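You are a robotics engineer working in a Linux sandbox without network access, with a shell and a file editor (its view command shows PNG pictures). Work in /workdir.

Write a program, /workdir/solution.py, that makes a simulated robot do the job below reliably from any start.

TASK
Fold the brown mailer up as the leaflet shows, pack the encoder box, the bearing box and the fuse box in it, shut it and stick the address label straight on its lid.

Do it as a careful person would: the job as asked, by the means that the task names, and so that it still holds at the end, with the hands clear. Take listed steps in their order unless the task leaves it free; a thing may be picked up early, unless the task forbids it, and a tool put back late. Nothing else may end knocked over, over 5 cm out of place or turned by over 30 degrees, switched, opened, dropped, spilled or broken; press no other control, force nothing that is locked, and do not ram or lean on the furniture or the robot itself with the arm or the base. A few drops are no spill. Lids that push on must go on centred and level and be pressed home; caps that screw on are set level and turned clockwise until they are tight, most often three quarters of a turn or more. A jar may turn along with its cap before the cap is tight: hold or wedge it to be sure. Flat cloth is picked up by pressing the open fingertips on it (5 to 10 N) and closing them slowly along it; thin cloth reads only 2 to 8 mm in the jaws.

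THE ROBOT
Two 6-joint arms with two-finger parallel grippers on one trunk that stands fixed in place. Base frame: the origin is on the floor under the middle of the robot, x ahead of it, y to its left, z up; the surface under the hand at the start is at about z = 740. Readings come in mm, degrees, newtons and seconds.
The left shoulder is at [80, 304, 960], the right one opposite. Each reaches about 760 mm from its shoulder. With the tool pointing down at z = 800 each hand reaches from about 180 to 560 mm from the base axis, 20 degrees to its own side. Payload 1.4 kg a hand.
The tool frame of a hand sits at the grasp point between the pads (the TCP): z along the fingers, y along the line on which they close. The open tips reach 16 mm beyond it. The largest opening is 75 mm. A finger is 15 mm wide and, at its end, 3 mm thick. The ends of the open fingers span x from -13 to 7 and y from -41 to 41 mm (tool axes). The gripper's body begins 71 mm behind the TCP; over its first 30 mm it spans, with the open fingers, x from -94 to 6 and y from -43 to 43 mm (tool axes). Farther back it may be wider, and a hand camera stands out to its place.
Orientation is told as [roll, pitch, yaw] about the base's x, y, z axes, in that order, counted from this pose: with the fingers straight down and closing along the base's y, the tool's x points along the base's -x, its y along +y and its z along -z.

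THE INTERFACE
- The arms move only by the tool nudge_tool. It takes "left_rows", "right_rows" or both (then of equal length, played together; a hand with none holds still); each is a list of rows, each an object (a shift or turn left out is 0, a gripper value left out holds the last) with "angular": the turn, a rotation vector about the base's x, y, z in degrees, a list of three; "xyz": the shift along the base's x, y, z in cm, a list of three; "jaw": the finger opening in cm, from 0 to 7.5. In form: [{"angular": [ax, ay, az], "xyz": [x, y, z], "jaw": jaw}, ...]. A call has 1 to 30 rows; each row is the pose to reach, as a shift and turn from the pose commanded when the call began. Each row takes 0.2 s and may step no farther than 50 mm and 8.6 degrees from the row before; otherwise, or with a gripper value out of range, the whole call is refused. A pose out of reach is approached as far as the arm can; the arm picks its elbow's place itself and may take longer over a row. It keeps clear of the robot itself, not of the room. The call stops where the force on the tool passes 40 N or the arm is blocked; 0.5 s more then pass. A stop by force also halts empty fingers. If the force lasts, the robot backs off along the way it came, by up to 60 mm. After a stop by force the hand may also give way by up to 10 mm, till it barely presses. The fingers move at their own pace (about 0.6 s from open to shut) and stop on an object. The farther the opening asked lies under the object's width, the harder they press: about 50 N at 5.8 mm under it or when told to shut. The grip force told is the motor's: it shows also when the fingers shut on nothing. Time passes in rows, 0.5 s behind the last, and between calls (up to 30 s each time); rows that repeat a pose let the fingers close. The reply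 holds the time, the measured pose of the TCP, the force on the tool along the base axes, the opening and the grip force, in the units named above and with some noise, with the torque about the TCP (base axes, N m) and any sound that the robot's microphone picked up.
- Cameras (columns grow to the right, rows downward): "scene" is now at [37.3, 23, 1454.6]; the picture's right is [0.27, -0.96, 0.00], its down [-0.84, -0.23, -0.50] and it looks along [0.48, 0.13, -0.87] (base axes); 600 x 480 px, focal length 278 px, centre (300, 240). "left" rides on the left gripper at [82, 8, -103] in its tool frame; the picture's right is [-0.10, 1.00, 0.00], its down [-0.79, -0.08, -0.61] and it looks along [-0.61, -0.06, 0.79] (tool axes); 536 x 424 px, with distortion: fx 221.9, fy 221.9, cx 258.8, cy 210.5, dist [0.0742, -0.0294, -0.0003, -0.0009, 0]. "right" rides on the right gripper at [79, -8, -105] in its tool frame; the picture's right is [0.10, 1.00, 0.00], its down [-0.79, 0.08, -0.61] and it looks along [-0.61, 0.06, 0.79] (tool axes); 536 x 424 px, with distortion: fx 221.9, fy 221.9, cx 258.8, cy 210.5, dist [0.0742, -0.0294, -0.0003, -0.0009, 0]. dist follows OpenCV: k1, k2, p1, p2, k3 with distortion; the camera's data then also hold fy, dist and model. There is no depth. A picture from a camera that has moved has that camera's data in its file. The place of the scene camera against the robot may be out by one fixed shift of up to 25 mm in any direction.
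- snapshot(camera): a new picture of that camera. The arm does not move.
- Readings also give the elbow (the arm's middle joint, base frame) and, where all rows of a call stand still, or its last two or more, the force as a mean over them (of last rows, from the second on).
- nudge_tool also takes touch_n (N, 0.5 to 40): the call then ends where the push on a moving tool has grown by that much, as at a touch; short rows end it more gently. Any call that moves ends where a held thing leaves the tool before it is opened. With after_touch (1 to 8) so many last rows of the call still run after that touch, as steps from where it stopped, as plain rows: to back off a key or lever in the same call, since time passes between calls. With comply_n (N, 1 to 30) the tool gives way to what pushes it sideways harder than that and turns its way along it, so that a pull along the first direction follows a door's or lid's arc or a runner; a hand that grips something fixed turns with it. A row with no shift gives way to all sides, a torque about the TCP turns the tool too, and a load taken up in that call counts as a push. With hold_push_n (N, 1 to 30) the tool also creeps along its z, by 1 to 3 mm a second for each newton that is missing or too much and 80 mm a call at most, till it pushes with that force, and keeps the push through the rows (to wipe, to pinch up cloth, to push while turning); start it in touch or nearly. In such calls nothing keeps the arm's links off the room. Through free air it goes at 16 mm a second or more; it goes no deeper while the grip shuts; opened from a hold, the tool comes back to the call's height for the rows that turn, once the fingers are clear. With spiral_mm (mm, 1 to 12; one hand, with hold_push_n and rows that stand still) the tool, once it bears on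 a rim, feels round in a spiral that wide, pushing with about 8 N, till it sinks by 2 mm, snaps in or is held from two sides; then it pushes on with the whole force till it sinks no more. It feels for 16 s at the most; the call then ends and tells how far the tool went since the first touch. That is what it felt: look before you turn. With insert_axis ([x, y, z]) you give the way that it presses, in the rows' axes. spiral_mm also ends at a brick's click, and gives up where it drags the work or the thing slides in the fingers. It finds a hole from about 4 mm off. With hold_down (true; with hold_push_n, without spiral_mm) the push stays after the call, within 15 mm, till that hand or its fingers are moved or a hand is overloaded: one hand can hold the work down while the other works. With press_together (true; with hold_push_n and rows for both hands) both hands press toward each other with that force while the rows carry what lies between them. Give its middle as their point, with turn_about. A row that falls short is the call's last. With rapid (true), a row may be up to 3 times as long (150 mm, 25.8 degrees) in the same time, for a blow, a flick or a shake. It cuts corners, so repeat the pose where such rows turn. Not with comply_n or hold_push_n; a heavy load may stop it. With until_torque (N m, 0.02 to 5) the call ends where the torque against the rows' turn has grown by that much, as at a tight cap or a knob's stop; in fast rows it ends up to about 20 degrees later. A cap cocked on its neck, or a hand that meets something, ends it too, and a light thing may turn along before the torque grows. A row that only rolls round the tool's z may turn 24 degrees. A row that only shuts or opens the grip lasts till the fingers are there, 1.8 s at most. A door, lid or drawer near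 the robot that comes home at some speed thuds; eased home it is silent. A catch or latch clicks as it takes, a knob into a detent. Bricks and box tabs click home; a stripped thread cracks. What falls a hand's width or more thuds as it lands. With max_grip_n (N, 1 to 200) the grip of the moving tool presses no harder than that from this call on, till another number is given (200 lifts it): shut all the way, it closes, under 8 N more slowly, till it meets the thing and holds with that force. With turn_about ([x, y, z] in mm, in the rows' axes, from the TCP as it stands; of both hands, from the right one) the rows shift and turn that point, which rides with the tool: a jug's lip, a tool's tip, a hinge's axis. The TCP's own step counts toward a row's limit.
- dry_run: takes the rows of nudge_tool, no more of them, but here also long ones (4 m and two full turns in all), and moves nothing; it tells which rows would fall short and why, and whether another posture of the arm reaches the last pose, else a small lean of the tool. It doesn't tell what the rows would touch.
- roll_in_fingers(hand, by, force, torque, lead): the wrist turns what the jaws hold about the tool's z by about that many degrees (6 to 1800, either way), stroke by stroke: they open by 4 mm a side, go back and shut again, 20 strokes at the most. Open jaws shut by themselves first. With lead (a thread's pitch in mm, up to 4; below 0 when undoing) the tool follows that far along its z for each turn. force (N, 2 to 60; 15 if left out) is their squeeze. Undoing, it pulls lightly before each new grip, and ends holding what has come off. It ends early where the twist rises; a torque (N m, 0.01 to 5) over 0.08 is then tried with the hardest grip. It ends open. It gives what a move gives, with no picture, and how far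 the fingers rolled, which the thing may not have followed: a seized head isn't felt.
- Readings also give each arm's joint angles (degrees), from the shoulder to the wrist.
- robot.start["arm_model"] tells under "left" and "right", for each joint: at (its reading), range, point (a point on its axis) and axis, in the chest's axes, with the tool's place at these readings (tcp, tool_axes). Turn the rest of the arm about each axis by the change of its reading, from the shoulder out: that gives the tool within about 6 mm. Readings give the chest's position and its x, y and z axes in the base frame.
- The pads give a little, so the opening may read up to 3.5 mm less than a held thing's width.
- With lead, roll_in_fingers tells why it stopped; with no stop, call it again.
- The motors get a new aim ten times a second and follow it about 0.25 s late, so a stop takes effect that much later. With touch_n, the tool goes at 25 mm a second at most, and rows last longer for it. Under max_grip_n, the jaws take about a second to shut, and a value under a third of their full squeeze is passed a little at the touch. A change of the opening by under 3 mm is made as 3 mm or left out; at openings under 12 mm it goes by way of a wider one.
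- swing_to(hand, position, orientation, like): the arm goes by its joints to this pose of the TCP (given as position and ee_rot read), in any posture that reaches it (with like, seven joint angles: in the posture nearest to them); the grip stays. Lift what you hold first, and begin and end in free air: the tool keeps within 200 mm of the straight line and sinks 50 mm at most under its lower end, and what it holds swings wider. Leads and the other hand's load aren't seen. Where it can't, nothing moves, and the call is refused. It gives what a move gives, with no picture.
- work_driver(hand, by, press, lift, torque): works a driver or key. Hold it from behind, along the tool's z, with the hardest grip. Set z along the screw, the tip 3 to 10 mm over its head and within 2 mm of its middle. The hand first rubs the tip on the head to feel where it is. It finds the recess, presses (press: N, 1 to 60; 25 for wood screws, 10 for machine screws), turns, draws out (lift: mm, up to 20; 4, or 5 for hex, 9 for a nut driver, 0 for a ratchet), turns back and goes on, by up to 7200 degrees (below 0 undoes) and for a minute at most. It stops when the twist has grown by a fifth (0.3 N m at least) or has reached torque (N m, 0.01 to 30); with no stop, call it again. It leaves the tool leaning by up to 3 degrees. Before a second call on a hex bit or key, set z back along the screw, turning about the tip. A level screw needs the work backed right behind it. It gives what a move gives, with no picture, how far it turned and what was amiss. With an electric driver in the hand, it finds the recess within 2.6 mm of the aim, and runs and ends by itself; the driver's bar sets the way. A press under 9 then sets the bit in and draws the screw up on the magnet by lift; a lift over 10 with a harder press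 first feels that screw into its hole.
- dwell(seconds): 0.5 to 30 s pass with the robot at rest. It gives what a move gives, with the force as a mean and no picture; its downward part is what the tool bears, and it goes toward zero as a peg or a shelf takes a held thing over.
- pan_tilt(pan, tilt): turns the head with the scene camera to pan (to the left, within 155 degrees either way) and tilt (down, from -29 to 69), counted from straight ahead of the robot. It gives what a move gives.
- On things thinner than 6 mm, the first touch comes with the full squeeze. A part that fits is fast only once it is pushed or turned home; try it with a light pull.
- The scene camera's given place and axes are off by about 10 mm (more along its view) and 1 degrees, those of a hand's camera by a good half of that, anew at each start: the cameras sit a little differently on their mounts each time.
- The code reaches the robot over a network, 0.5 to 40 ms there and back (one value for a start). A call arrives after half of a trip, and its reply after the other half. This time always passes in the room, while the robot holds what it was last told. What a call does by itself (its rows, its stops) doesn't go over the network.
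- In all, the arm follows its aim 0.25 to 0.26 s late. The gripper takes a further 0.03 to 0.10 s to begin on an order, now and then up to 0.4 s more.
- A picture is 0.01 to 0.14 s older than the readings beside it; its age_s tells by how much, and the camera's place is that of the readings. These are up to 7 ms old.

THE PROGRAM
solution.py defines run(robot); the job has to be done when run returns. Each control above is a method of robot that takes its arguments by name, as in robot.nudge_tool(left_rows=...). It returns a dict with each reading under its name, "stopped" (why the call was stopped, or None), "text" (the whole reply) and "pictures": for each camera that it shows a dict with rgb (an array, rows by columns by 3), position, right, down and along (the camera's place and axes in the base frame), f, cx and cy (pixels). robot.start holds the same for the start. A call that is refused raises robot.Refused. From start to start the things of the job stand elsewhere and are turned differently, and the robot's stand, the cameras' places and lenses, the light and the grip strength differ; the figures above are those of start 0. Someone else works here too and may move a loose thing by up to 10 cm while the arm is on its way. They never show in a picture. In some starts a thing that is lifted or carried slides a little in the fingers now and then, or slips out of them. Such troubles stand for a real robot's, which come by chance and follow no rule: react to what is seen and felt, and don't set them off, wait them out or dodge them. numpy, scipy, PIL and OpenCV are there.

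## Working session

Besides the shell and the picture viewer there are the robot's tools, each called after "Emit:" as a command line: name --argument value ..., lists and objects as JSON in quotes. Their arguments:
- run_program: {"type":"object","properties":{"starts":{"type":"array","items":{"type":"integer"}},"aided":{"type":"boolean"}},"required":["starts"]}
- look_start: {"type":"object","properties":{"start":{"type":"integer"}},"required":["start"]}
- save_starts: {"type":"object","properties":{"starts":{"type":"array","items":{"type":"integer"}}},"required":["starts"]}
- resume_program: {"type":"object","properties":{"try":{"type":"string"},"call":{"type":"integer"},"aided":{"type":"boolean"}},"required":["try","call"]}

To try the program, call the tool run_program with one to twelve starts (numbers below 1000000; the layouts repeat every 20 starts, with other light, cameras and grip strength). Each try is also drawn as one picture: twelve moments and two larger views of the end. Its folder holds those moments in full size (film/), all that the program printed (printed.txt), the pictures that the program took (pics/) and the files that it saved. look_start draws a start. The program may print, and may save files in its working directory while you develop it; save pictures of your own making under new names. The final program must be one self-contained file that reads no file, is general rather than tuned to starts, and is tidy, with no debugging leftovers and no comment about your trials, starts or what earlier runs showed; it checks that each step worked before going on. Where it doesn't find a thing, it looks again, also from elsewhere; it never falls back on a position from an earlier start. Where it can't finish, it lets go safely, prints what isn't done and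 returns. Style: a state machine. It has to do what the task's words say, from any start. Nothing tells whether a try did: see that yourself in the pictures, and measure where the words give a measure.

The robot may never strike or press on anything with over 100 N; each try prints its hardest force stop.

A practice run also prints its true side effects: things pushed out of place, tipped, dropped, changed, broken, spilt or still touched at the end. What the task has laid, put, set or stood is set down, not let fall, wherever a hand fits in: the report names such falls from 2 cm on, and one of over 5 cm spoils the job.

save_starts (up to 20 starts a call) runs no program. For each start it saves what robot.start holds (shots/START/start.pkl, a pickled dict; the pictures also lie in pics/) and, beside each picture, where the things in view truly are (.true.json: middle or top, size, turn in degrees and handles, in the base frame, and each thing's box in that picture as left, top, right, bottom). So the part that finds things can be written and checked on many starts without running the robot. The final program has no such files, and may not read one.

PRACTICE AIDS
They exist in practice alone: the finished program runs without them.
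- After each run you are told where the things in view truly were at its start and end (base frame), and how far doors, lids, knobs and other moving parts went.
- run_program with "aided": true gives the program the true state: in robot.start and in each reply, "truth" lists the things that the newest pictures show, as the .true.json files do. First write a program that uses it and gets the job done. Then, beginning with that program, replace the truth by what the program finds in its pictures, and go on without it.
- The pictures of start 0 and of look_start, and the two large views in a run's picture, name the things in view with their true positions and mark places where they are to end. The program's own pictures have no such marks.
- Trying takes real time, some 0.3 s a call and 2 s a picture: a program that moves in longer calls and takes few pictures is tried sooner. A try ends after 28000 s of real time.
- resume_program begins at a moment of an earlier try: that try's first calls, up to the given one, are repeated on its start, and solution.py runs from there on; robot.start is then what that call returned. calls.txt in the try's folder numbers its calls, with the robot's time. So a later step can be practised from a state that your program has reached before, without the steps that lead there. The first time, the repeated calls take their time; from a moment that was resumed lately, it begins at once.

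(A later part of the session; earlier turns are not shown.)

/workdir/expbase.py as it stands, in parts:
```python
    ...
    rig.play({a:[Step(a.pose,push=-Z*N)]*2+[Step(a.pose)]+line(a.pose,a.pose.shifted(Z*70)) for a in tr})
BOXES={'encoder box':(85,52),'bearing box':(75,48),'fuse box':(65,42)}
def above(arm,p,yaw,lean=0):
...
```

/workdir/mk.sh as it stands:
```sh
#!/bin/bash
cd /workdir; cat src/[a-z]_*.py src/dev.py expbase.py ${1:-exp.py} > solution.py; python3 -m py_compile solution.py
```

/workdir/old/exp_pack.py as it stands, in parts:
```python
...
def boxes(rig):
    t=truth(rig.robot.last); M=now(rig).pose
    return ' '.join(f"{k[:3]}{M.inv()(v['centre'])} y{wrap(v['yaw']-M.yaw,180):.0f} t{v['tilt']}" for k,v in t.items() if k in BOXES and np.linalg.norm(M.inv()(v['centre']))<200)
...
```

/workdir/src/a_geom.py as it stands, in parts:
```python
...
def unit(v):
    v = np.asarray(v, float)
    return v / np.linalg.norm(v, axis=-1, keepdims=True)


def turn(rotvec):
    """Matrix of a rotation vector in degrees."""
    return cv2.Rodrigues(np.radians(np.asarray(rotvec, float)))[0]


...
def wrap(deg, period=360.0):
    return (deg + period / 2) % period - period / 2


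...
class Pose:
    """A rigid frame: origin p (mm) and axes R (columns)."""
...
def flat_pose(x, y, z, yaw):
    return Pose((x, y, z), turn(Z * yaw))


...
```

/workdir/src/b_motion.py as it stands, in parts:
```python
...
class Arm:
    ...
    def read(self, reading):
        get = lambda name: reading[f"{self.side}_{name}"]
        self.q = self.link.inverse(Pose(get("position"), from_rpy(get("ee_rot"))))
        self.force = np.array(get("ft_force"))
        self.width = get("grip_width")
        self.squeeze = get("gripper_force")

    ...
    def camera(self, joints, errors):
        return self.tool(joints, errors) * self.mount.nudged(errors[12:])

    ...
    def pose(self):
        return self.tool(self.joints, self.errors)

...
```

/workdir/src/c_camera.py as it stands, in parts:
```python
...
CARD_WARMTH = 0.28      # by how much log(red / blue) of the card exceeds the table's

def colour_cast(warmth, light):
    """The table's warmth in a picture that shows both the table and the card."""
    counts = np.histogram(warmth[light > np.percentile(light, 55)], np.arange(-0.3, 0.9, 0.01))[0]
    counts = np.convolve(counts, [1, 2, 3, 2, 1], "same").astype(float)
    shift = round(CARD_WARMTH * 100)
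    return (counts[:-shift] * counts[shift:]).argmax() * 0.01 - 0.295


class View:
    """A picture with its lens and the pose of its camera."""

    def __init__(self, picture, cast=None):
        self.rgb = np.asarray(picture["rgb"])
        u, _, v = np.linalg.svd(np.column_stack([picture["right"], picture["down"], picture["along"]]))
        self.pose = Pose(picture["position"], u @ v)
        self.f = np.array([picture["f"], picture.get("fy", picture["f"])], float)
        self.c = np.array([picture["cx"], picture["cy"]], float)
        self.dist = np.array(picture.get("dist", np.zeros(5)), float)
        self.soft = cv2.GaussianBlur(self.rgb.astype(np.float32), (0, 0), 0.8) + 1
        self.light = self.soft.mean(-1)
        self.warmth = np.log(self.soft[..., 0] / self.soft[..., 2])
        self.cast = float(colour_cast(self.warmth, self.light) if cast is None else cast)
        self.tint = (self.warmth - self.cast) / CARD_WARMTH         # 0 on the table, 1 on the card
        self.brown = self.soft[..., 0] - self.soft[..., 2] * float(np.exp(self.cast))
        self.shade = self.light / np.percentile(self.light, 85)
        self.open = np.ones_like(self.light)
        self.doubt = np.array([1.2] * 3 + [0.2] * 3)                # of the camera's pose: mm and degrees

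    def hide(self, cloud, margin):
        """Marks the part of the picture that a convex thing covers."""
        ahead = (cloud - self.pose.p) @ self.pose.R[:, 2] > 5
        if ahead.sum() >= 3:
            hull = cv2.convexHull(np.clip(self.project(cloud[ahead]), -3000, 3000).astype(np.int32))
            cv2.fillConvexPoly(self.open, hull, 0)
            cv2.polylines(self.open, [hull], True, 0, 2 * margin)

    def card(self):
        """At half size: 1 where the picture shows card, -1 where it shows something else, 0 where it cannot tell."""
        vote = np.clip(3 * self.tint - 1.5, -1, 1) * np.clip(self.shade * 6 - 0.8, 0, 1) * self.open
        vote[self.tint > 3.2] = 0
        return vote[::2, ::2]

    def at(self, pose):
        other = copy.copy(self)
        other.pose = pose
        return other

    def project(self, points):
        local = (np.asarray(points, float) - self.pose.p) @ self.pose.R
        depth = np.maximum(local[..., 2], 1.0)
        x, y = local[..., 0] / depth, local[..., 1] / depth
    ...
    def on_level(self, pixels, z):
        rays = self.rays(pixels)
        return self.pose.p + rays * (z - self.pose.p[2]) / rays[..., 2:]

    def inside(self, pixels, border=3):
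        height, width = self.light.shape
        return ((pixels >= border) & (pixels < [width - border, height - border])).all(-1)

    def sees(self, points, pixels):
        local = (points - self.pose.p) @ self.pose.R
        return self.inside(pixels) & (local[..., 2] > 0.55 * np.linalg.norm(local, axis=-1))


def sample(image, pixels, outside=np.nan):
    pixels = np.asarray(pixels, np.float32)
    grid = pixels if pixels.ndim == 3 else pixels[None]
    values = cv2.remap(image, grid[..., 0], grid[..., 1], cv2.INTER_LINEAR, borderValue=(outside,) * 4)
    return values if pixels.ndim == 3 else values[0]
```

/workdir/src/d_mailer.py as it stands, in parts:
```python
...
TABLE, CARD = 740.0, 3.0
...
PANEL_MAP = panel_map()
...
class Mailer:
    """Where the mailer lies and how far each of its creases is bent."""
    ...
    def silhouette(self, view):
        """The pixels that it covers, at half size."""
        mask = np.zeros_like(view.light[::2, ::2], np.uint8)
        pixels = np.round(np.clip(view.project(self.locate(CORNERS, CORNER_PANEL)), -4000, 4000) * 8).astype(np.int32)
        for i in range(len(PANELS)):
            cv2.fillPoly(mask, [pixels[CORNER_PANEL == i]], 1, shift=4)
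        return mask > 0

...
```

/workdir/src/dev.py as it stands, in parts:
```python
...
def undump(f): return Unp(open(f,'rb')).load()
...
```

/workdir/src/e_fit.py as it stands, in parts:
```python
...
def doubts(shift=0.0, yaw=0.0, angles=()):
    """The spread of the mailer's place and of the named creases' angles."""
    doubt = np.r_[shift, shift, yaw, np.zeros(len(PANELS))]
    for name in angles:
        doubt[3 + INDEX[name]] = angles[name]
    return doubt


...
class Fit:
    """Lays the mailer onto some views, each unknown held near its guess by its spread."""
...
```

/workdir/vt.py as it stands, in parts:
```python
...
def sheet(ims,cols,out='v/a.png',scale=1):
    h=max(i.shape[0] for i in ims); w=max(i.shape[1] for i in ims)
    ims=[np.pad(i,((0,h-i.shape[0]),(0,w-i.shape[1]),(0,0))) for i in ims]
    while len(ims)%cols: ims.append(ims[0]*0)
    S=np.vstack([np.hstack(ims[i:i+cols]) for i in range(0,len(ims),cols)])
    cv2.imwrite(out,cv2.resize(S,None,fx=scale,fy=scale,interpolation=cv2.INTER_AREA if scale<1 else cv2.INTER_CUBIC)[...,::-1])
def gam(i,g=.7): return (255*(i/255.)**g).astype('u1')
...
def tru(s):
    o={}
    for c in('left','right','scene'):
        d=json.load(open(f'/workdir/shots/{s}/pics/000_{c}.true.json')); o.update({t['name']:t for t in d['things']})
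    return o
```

```bash
cd /workdir && cat > t13.py <<'EOF'
from vt import *
ims=[]
for s in (0,1,2,8):
    p,t=undump(f'runs/147_start{s}/survey.pkl'); v=View(p)
    gx,gy=np.meshgrid(np.arange(960,60,-3.),np.arange(900,-900,-3.),indexing='ij'); P=np.stack([gx,gy,gx*0+740],-1); px=v.project(P)
    soft=cv2.GaussianBlur(v.rgb.astype('f4'),(0,0),1.2)+1; lg=np.log(soft)
    g=np.hypot(cv2.Sobel(lg,-1,1,0),cv2.Sobel(lg,-1,0,1)).max(-1)/8
    f=lambda a:np.repeat(np.clip(a,0,255).astype('u1')[...,None],3,-1)
    ims+=[sample(v.rgb,px,0),f(128+sample(v.tint,px,0)*250),f(sample(g,px,0)*8000)]
sheet(ims,3,scale=.9)
EOF
python3 t13.py
```

```text
(no output)
```

View /workdir/v/a.png

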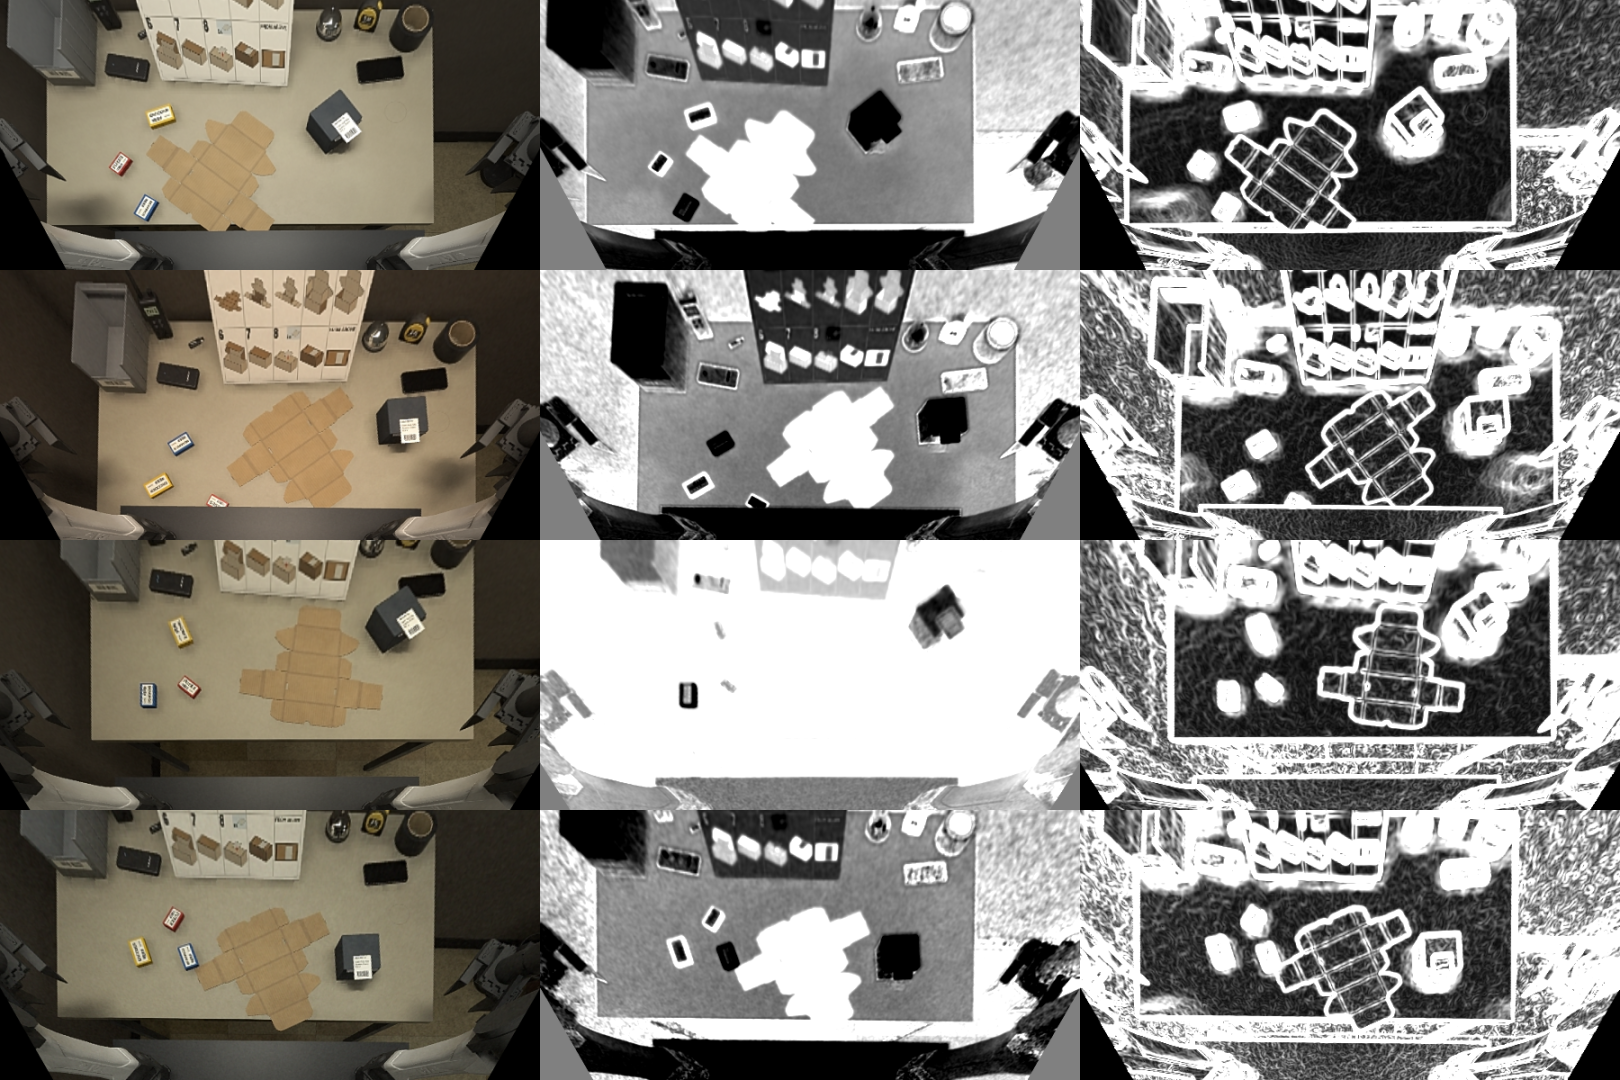

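```bash
cd /workdir && cp -r src old/src_146 && cp expbase.py old/expbase_146.py && python3 - <<'EOF'
s=open('src/c_camera.py').read()
a=s.index("def colour_cast"); b=s.index("    def hide(")
s=s[:a]+'''class View:
    """A picture with its lens and the pose of its camera. Colours are told against the table's, once that is given."""

    def __init__(self, picture, white=np.ones(3)):
        self.rgb = np.asarray(picture["rgb"])
        u, _, v = np.linalg.svd(np.column_stack([picture["right"], picture["down"], picture["along"]]))
        self.pose = Pose(picture["position"], u @ v)
        self.f = np.array([picture["f"], picture.get("fy", picture["f"])], float)
        self.c = np.array([picture["cx"], picture["cy"]], float)
        self.dist = np.array(picture.get("dist", np.zeros(5)), float)
        self.open = np.ones(self.rgb.shape[:2], np.float32)
        self.doubt = np.array([1.2] * 3 + [0.2] * 3)                # of the camera's pose: mm and degrees
        self.balance(white)

    def balance(self, white):
        self.soft = (cv2.GaussianBlur(self.rgb.astype(np.float32), (0, 0), 0.8) + 1) / white.astype(np.float32)
        self.light = self.soft.mean(-1)
        self.tint = np.log(self.soft[..., 0] / self.soft[..., 2]) / CARD_WARMTH       # 0 on the table, 1 on the card
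        self.brown = self.soft[..., 0] - self.soft[..., 2]
        self.shade = self.light / np.percentile(self.light[::4, ::4], 85)

    def table_colour(self, centre, reach):
        """The colour of the table, from a patch around a point that shows both it and the card."""
        patch = centre + np.mgrid[-1:1:60j, -1:1:60j, 0:1].reshape(3, -1).T * [*reach, 0]
        pixels = self.project(patch)
        pixels = pixels[self.sees(patch, pixels) & (sample(self.open, pixels, 0) == 1)]
        colours = sample(cv2.GaussianBlur(self.rgb.astype(np.float32), (0, 0), 1.2) + 1, pixels)
        colours = colours[colours.sum(1) > 0.6 * np.percentile(colours.sum(1), 80)]
        warmth, levels = np.log(colours[:, 0] / colours[:, 2]), np.arange(-0.3, 0.8, 0.01)
        share = lambda level, width: (np.abs(warmth - level[:, None]) < width).mean(1)
        level = levels[(share(levels, 0.025) * share(levels + CARD_WARMTH, 0.06)).argmax()]
        colour = np.median(colours[np.abs(warmth - level) < 0.05], 0)
        return colour / colour.mean()

'''+s[b:]
open('src/c_camera.py','w').write(s)
EOF
cat > src/g_scene.py <<'EOF'

# ------------------------------------------------- the table and what is on it

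CELL = 5.0
CELLS = np.stack(np.meshgrid(np.arange(0, 1100, CELL), np.arange(-1000, 1000, CELL), [0.0], indexing="ij"), -1)[:, :, 0]
GOODS = {"encoder box": (85, 52, 16), "bearing box": (75, 48, 16), "fuse box": (65, 42, 16)}
LABEL, FEEDER, FEEDER_BEHIND = (55, 72, 0), (120, 118, 75), 47.0
LABEL_LEVEL = TABLE + FEEDER[2]


def top_view(view, image, z):
    return sample(image.astype(np.float32), view.project(CELLS + Z * z), 0)


def cell_of(points):
    return np.clip(np.round((points[..., :2] - CELLS[0, 0, :2]) / CELL).astype(int), 0, np.array(CELLS.shape[:2]) - 1)


def best_place(layers, step):
    """The place (x, y, yaw) at which the least of the layers' means is highest; a layer is a top view and points on it."""
    best = -np.inf, None
    for yaw in range(-180, 180, step):
        means = []
        for raster, points in layers:
            cells = np.round(points @ turn(Z * yaw)[:2, :2].T / CELL).astype(int)
            half = np.abs(cells).max()
            kernel = np.zeros((2 * half + 1,) * 2, np.float32)
            kernel[tuple((cells + half).T)] = 1
            means.append(cv2.filter2D(raster, -1, kernel / kernel.sum(), borderType=cv2.BORDER_CONSTANT))
        score = np.min(means, 0)
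        if score.max() > best[0]:
            best = score.max(), np.r_[CELLS.reshape(-1, 3)[score.argmax(), :2], yaw]
    return best


def patch(width, depth, centre=(0, 0)):
    return np.mgrid[-width / 2:width / 2:4, -depth / 2:depth / 2:4].reshape(2, -1).T + centre


class Block:
    """An upright cuboid; its pose is at the middle of its underside."""

    def __init__(self, size, place, level=TABLE):
        self.size, self.place, self.level = np.array(size, float), np.array(place, float), level
        self.pose = flat_pose(place[0], place[1], level, place[2])
        self.top = level + size[2]
        self.corners = self.pose((np.array(list(np.ndindex(2, 2, 2))) - [0.5, 0.5, 0]) * size)

    def gap(self, points):
        """How far points lie from it."""
        local = (points - self.pose.p) @ self.pose.R - Z * self.size[2] / 2
        beyond = np.abs(local) - self.size / 2
        return np.linalg.norm(np.maximum(beyond, 0), axis=-1) + np.minimum(beyond.max(-1), 0)

    def outline(self, view):
        return cv2.convexHull(view.project(self.corners).astype(np.float32))[:, 0]

    def edge(self, view, contrast):
        """By how much the contrast drops along its outline, and the share of the outline that is in view."""
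        corners = self.outline(view)
        sides = np.roll(corners, -1, 0) - corners
        points = (corners + sides * np.linspace(0.08, 0.92, 14)[:, None, None]).reshape(-1, 2)
        outward, lengths = np.tile(unit(sides[:, ::-1] * [1, -1] + 1e-9), (14, 1)), np.tile(np.linalg.norm(sides, axis=1), 14)
        weights = lengths * (sample(view.open, points, 0) == 1)
        drop = sample(contrast, points - 1.5 * outward, 0) - sample(contrast, points + 1.5 * outward, 0)
        return drop @ weights / (weights.sum() + 0.1 * lengths.sum()), weights.sum() / lengths.sum()

    def fitted(self, view, contrast, reach):
        """Moved to where its outline suits the picture best."""
        best = self
        for step in reach * 0.5 ** np.arange(6):
            blurred = cv2.GaussianBlur(contrast, (0, 0), 0.3 + step * view.f[0] / np.linalg.norm(view.pose.p - self.pose.p) / 2)
            for _ in range(4):
                tries = [best] + [Block(self.size, best.place + step * way, self.level) for way in np.r_[np.eye(3), -np.eye(3)]]
                best = max(tries, key=lambda block: block.edge(view, blurred)[0])
                if best is tries[0]:
                    break
        return best


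def colourfulness(view, name):
    """How strongly each pixel shows a box's colour: yellow, blue or red."""
    r, g, b = np.moveaxis(view.soft, -1, 0)
    excess = {"encoder box": np.minimum(r, 1.25 * g) - b - 0.6 * np.abs(r - g), "bearing box": 1.5 * (b - r), "fuse box": r - g - np.abs(g - b)}[name]
    return np.clip(excess / (view.light + 0.5 * view.light / view.shade) * 3 - 0.6, 0, 1)


def find_box(view, name, level=TABLE, near=None):
    """The box that a view shows best, perhaps near a point, or None."""
    size, contrast = GOODS[name], colourfulness(view, name) * view.open
    count, labels = cv2.connectedComponents(cv2.dilate((contrast > 0.4).astype(np.uint8), np.ones((3, 3))))
    found = []
    for i in 1 + np.argsort(-np.bincount(labels.ravel())[1:])[:4]:
        ground = view.on_level(np.argwhere((labels == i) & (contrast > 0.4))[:, ::-1], level + 0.7 * size[2])
        middle, extent, yaw = cv2.minAreaRect(ground[:, :2].astype(np.float32))
        if 35 < max(extent) < 1.5 * size[0] and (near is None or np.linalg.norm(middle - near[:2]) < 160):
            for guess in (yaw, yaw + 90):
                box = Block(size, (*middle, guess), level).fitted(view, contrast, 6)
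                drop, seen = box.edge(view, contrast)
                white = sample(view.shade * (1 - contrast), view.project(box.pose(np.c_[patch(*np.multiply(size[:2], 0.55)), ] @ np.eye(3)[:2] + Z * size[2])), 0)
                found.append((drop * (seen > 0.55) * min(np.percentile(white, 75) / 0.6, 1), box))
    score, box = max(found, key=lambda each: each[0], default=(0, None))
    return box if score > 0.25 else None


def find_label(view):
    """The label on its feeder, or None."""
    white = np.clip(3 * view.shade - 1.3, 0, 1) * (view.tint < -0.1) * view.open
    dark = (view.tint < -0.45) * (view.shade < 0.65) * view.open
    around = patch(FEEDER[0] - 14, FEEDER[1] - 14, (0, FEEDER_BEHIND))
    around = around[(np.abs(around) > np.array(LABEL[:2]) / 2 + 5).any(1)]
    score, place = best_place([(top_view(view, white, LABEL_LEVEL), patch(LABEL[0] - 4, LABEL[1] - 4)),
                               (top_view(view, dark, LABEL_LEVEL), around)], 6)
    return Block(LABEL, place, LABEL_LEVEL).fitted(view, np.clip(view.shade, 0.3, 0.9), 4) if score > 0.55 else None


def feeder_under(label):
    return Block(FEEDER, (*label.pose([0, FEEDER_BEHIND, 0])[:2], label.place[2]))


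def find_blank(view):
    """The flat blank, or None."""
    card = np.clip(1.5 - 2 * np.abs(view.tint - 1), 0, 1) * (view.shade > 0.5) * view.open
    points = np.argwhere(PANEL_MAP[::8, ::8] >= 0)[:, ::-1] * 4.0 - 300
    score, place = best_place([(top_view(view, card, TABLE + CARD), points)], 6)
    return Mailer(place) if score > 0.5 else None


class Table:
    """The table's top and what stands on it, from a view of it all."""

    def __init__(self, view, blank, feeder, boxes):
        self.feeder, self.boxes = feeder, boxes
        known = cv2.resize(blank.silhouette(view).astype(np.uint8), view.light.shape[::-1])
        for block in [feeder, *boxes.values()]:
            cv2.fillConvexPoly(known, np.round(block.outline(view)).astype(np.int32), 1)
        known = np.maximum(cv2.dilate(known, np.ones((13, 13))), view.open < 1)
        tint = cv2.GaussianBlur(view.tint, (0, 0), 1)
        bare = top_view(view, (np.abs(tint) < 0.21) & (view.shade > 0.3), TABLE) > 0.5
        labels = cv2.connectedComponents(cv2.morphologyEx(bare.astype(np.uint8), cv2.MORPH_OPEN, np.ones((4, 4))))[1]
        sizes = np.bincount(labels.ravel()) * (np.arange(labels.max() + 1) > 0)
        hull = cv2.convexHull(np.argwhere(sizes[labels] > 0.12 * sizes.max())[:, ::-1].astype(np.int32))
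        top = cv2.fillConvexPoly(np.zeros(bare.shape, np.uint8), hull, 1)
        self.inside = cv2.distanceTransform(top, cv2.DIST_L2, 5) * CELL
        strange = (self.inside > 20) & ~bare & (top_view(view, known, TABLE) < 0.5)
        strange = cv2.morphologyEx(strange.astype(np.uint8), cv2.MORPH_OPEN, np.ones((4, 4)))
        self.room = cv2.distanceTransform(1 - strange, cv2.DIST_L2, 5) * CELL

    def support(self, points):
        """How far points lie inside the table's edge."""
        return self.inside[tuple(np.moveaxis(cell_of(points), -1, 0))]

    def clearance(self, points, boxes=()):
        """How far points keep off the feeder, the things that are none of the job and the named boxes."""
        gap = np.maximum(self.room[tuple(np.moveaxis(cell_of(points), -1, 0))], points[..., 2] - TABLE - 300)
        return np.min([gap] + [block.gap(points) for block in [self.feeder] + [self.boxes[name] for name in boxes]], 0)
EOF
cat > exp.py <<'EOF'
def main(robot): pass
EOF
./mk.sh; cat > t13.py <<'EOF'
from vt import *
ims=[]
for s in range(10):
    p,t=undump(f'runs/147_start{s}/survey.pkl'); v=View(p); t={**tru(s),**t}; t0=time.time()
    v.balance(v.table_colour([440,0,740],(130,450)))
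    B=find_blank(v); o=t['brown mailer']; TB=Mailer([*o['centre'][:2],o['yaw']]); e0=B.place-TB.place; t1=time.time()
    B=Fit([v],B,doubts(8,4)).mailer; e1=B.place-TB.place
    v.doubt=np.array([15.]*3+[1.]*3); F=Fit([v],TB,doubts()); v=F.views[0]; t2=time.time()
    lab=find_label(v); t3=time.time(); bx={n:find_box(v,n) for n in GOODS}; t4=time.time()
    err=lambda b,n,p=360:None if b is None else np.r_[b.place[:2]-t[n]['centre'][:2],wrap(b.place[2]-t[n]['yaw'],p)]
    print(s,e0,e1,F.agreeing,F.expected,'lab',err(lab,'address label'),[err(bx[n],n,180) for n in GOODS],np.diff([t0,t1,t2,t3,t4]))
    T=Table(v,TB,feeder_under(lab),{k:b for k,b in bx.items() if b})
    im=gam(sample(v.rgb,v.project(CELLS+Z*740),0)); im[T.room==0]=im[T.room==0]//2+np.array([127,0,0],'u1'); im[(T.inside>0)&(T.inside<8)]=(0,255,0)
    ims.append(im[::-1,::-1])
sheet(ims,3,scale=1.3)
EOF
python3 t13.py | sed 's/array//g'
```

```text
0 [2. 2. 1.] [4.2 2.8 0.3] 344 410 lab [-1.   0.5  0. ] [None, ([ 1.3,  2.2, -0.6]), None] [0.2 0.1 0.4 0.1]
1 [-22.   0.   0.] [-16.1  -1.3  -0.6] 394 409 lab [ 1.  -0.5 -1. ] [([ 0.5, -2. ,  8.5]), ([ 1.8,  0.5, -0.2]), None] [0.2 0.1 0.4 0.1]
2 [-19.  13.   1.] [-13.2  11.9   0.2] 399 400 lab [4.4 2.8 0.4] [None, ([ 1.9, -1.5,  0.5]), None] [0.2 0.1 0.4 0.1]
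3 [-22.   9.   1.] [-15.9  11.1  -0.2] 398 403 lab [-1.  -1.2 -0.5] [None, ([ 1.1, -0.5,  0.7]), None] [0.2 0.1 0.4 0.1]
4 [-1.  6. -2.] [-6.7  2.5  1. ] 403 405 lab [-2.5  1.2 -0.4] [([ 6.1,  2.1, -1.1]), ([6.1, 1.9, 0.5]), None] [0.2 0.1 0.4 0.1]
5 [ 18. -13.   0.] [ 15.9 -12.7  -0.3] 393 404 lab [3.  0.8 1.2] [None, ([-1. , -0.2,  1. ]), None] [0.2 0.1 0.4 0.1]
6 [-3.  7.  1.] [-1.   3.8  0. ] 384 412 lab [-1.4  1.  -1.5] [None, ([ 2.8,  0.9, -0.5]), None] [0.2 0.1 0.4 0.1]
7 [-9. -3. -3.] [-5.9 -4.7 -0.4] 380 405 lab [-1.   1.2  0.8] [None, ([1. , 1. , 0.4]), None] [0.2 0.1 0.4 0.1]
8 [-4. 19. -2.] [ 1.5 20.5 -1.4] 375 408 lab [0.  1.2 0.5] [([-1.4,  0.2,  0.4]), ([ 0.4, -0.4, -0.3]), None] [0.2 0.1 0.4 0.1]
9 [ 13. -10.   1.] [10.6 -4.9 -1.3] 359 405 lab [-1.9  0.4 -1.4] [([-0.4,  1.9,  0.5]), ([2.5, 2.6, 0.4]), None] [0.2 0.1 0.4 0.1]
```

View /workdir/v/a.png

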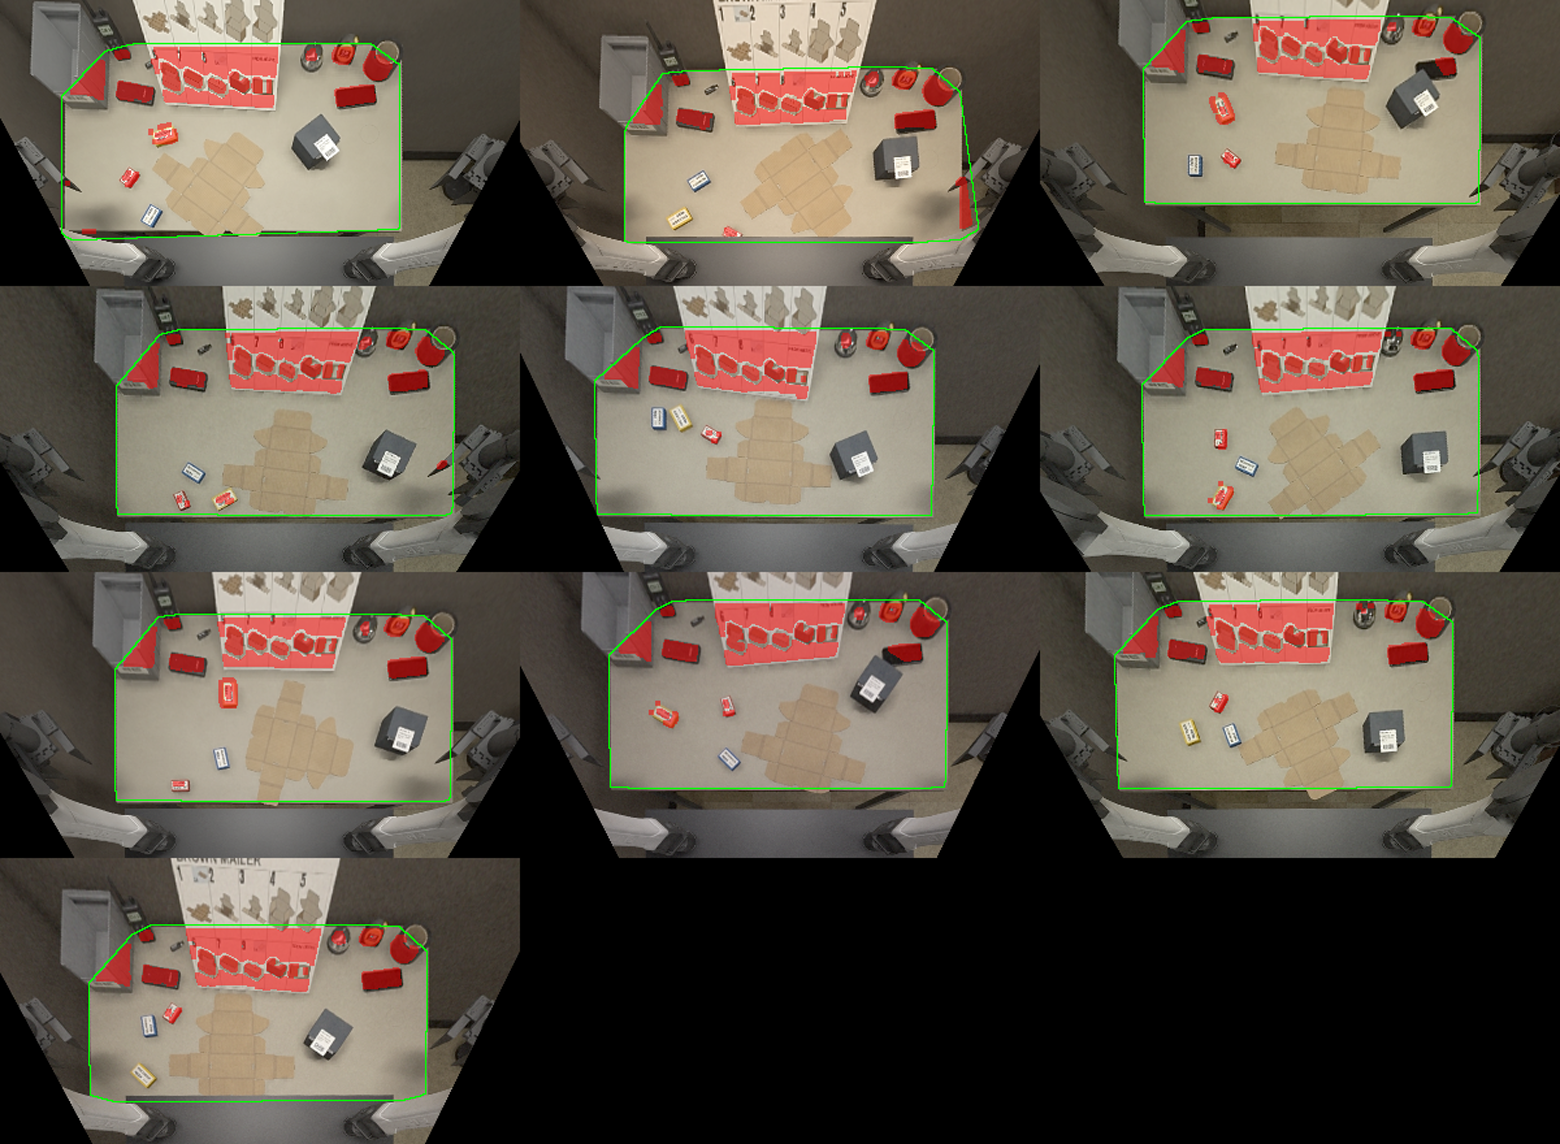

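```bash
cd /workdir; ls; wc -l src/*.py expbase.py; cat mk.sh
```

```text
__pycache__
cal1.pkl
cal1.py
cal2.py
cal3.pkl
cal3.py
cal4.py
cal5.py
cam.py
ck.py
exp.py
expbase.py
fit0.py
kin.py
lay.py
lib0.py
mk.sh
old
p.sh
pics
runs
shots
solution.py
src
start0
t1.py
t10.py
t11.py
t12.py
t13.py
t2.py
t3.py
t4.py
t5.py
t6.py
t7.py
t8.py
t9.py
v
vt.py
  202 src/a_geom.py
  276 src/b_motion.py
   95 src/c_camera.py
  180 src/d_mailer.py
   44 src/dev.py
  142 src/e_fit.py
  369 src/f_work.py
   56 src/g_plan.py
  156 src/g_scene.py
  110 expbase.py
 1630 total
#!/bin/bash
cd /workdir; cat src/[a-z]_*.py src/dev.py expbase.py ${1:-exp.py} > solution.py; python3 -m py_compile solution.py
```

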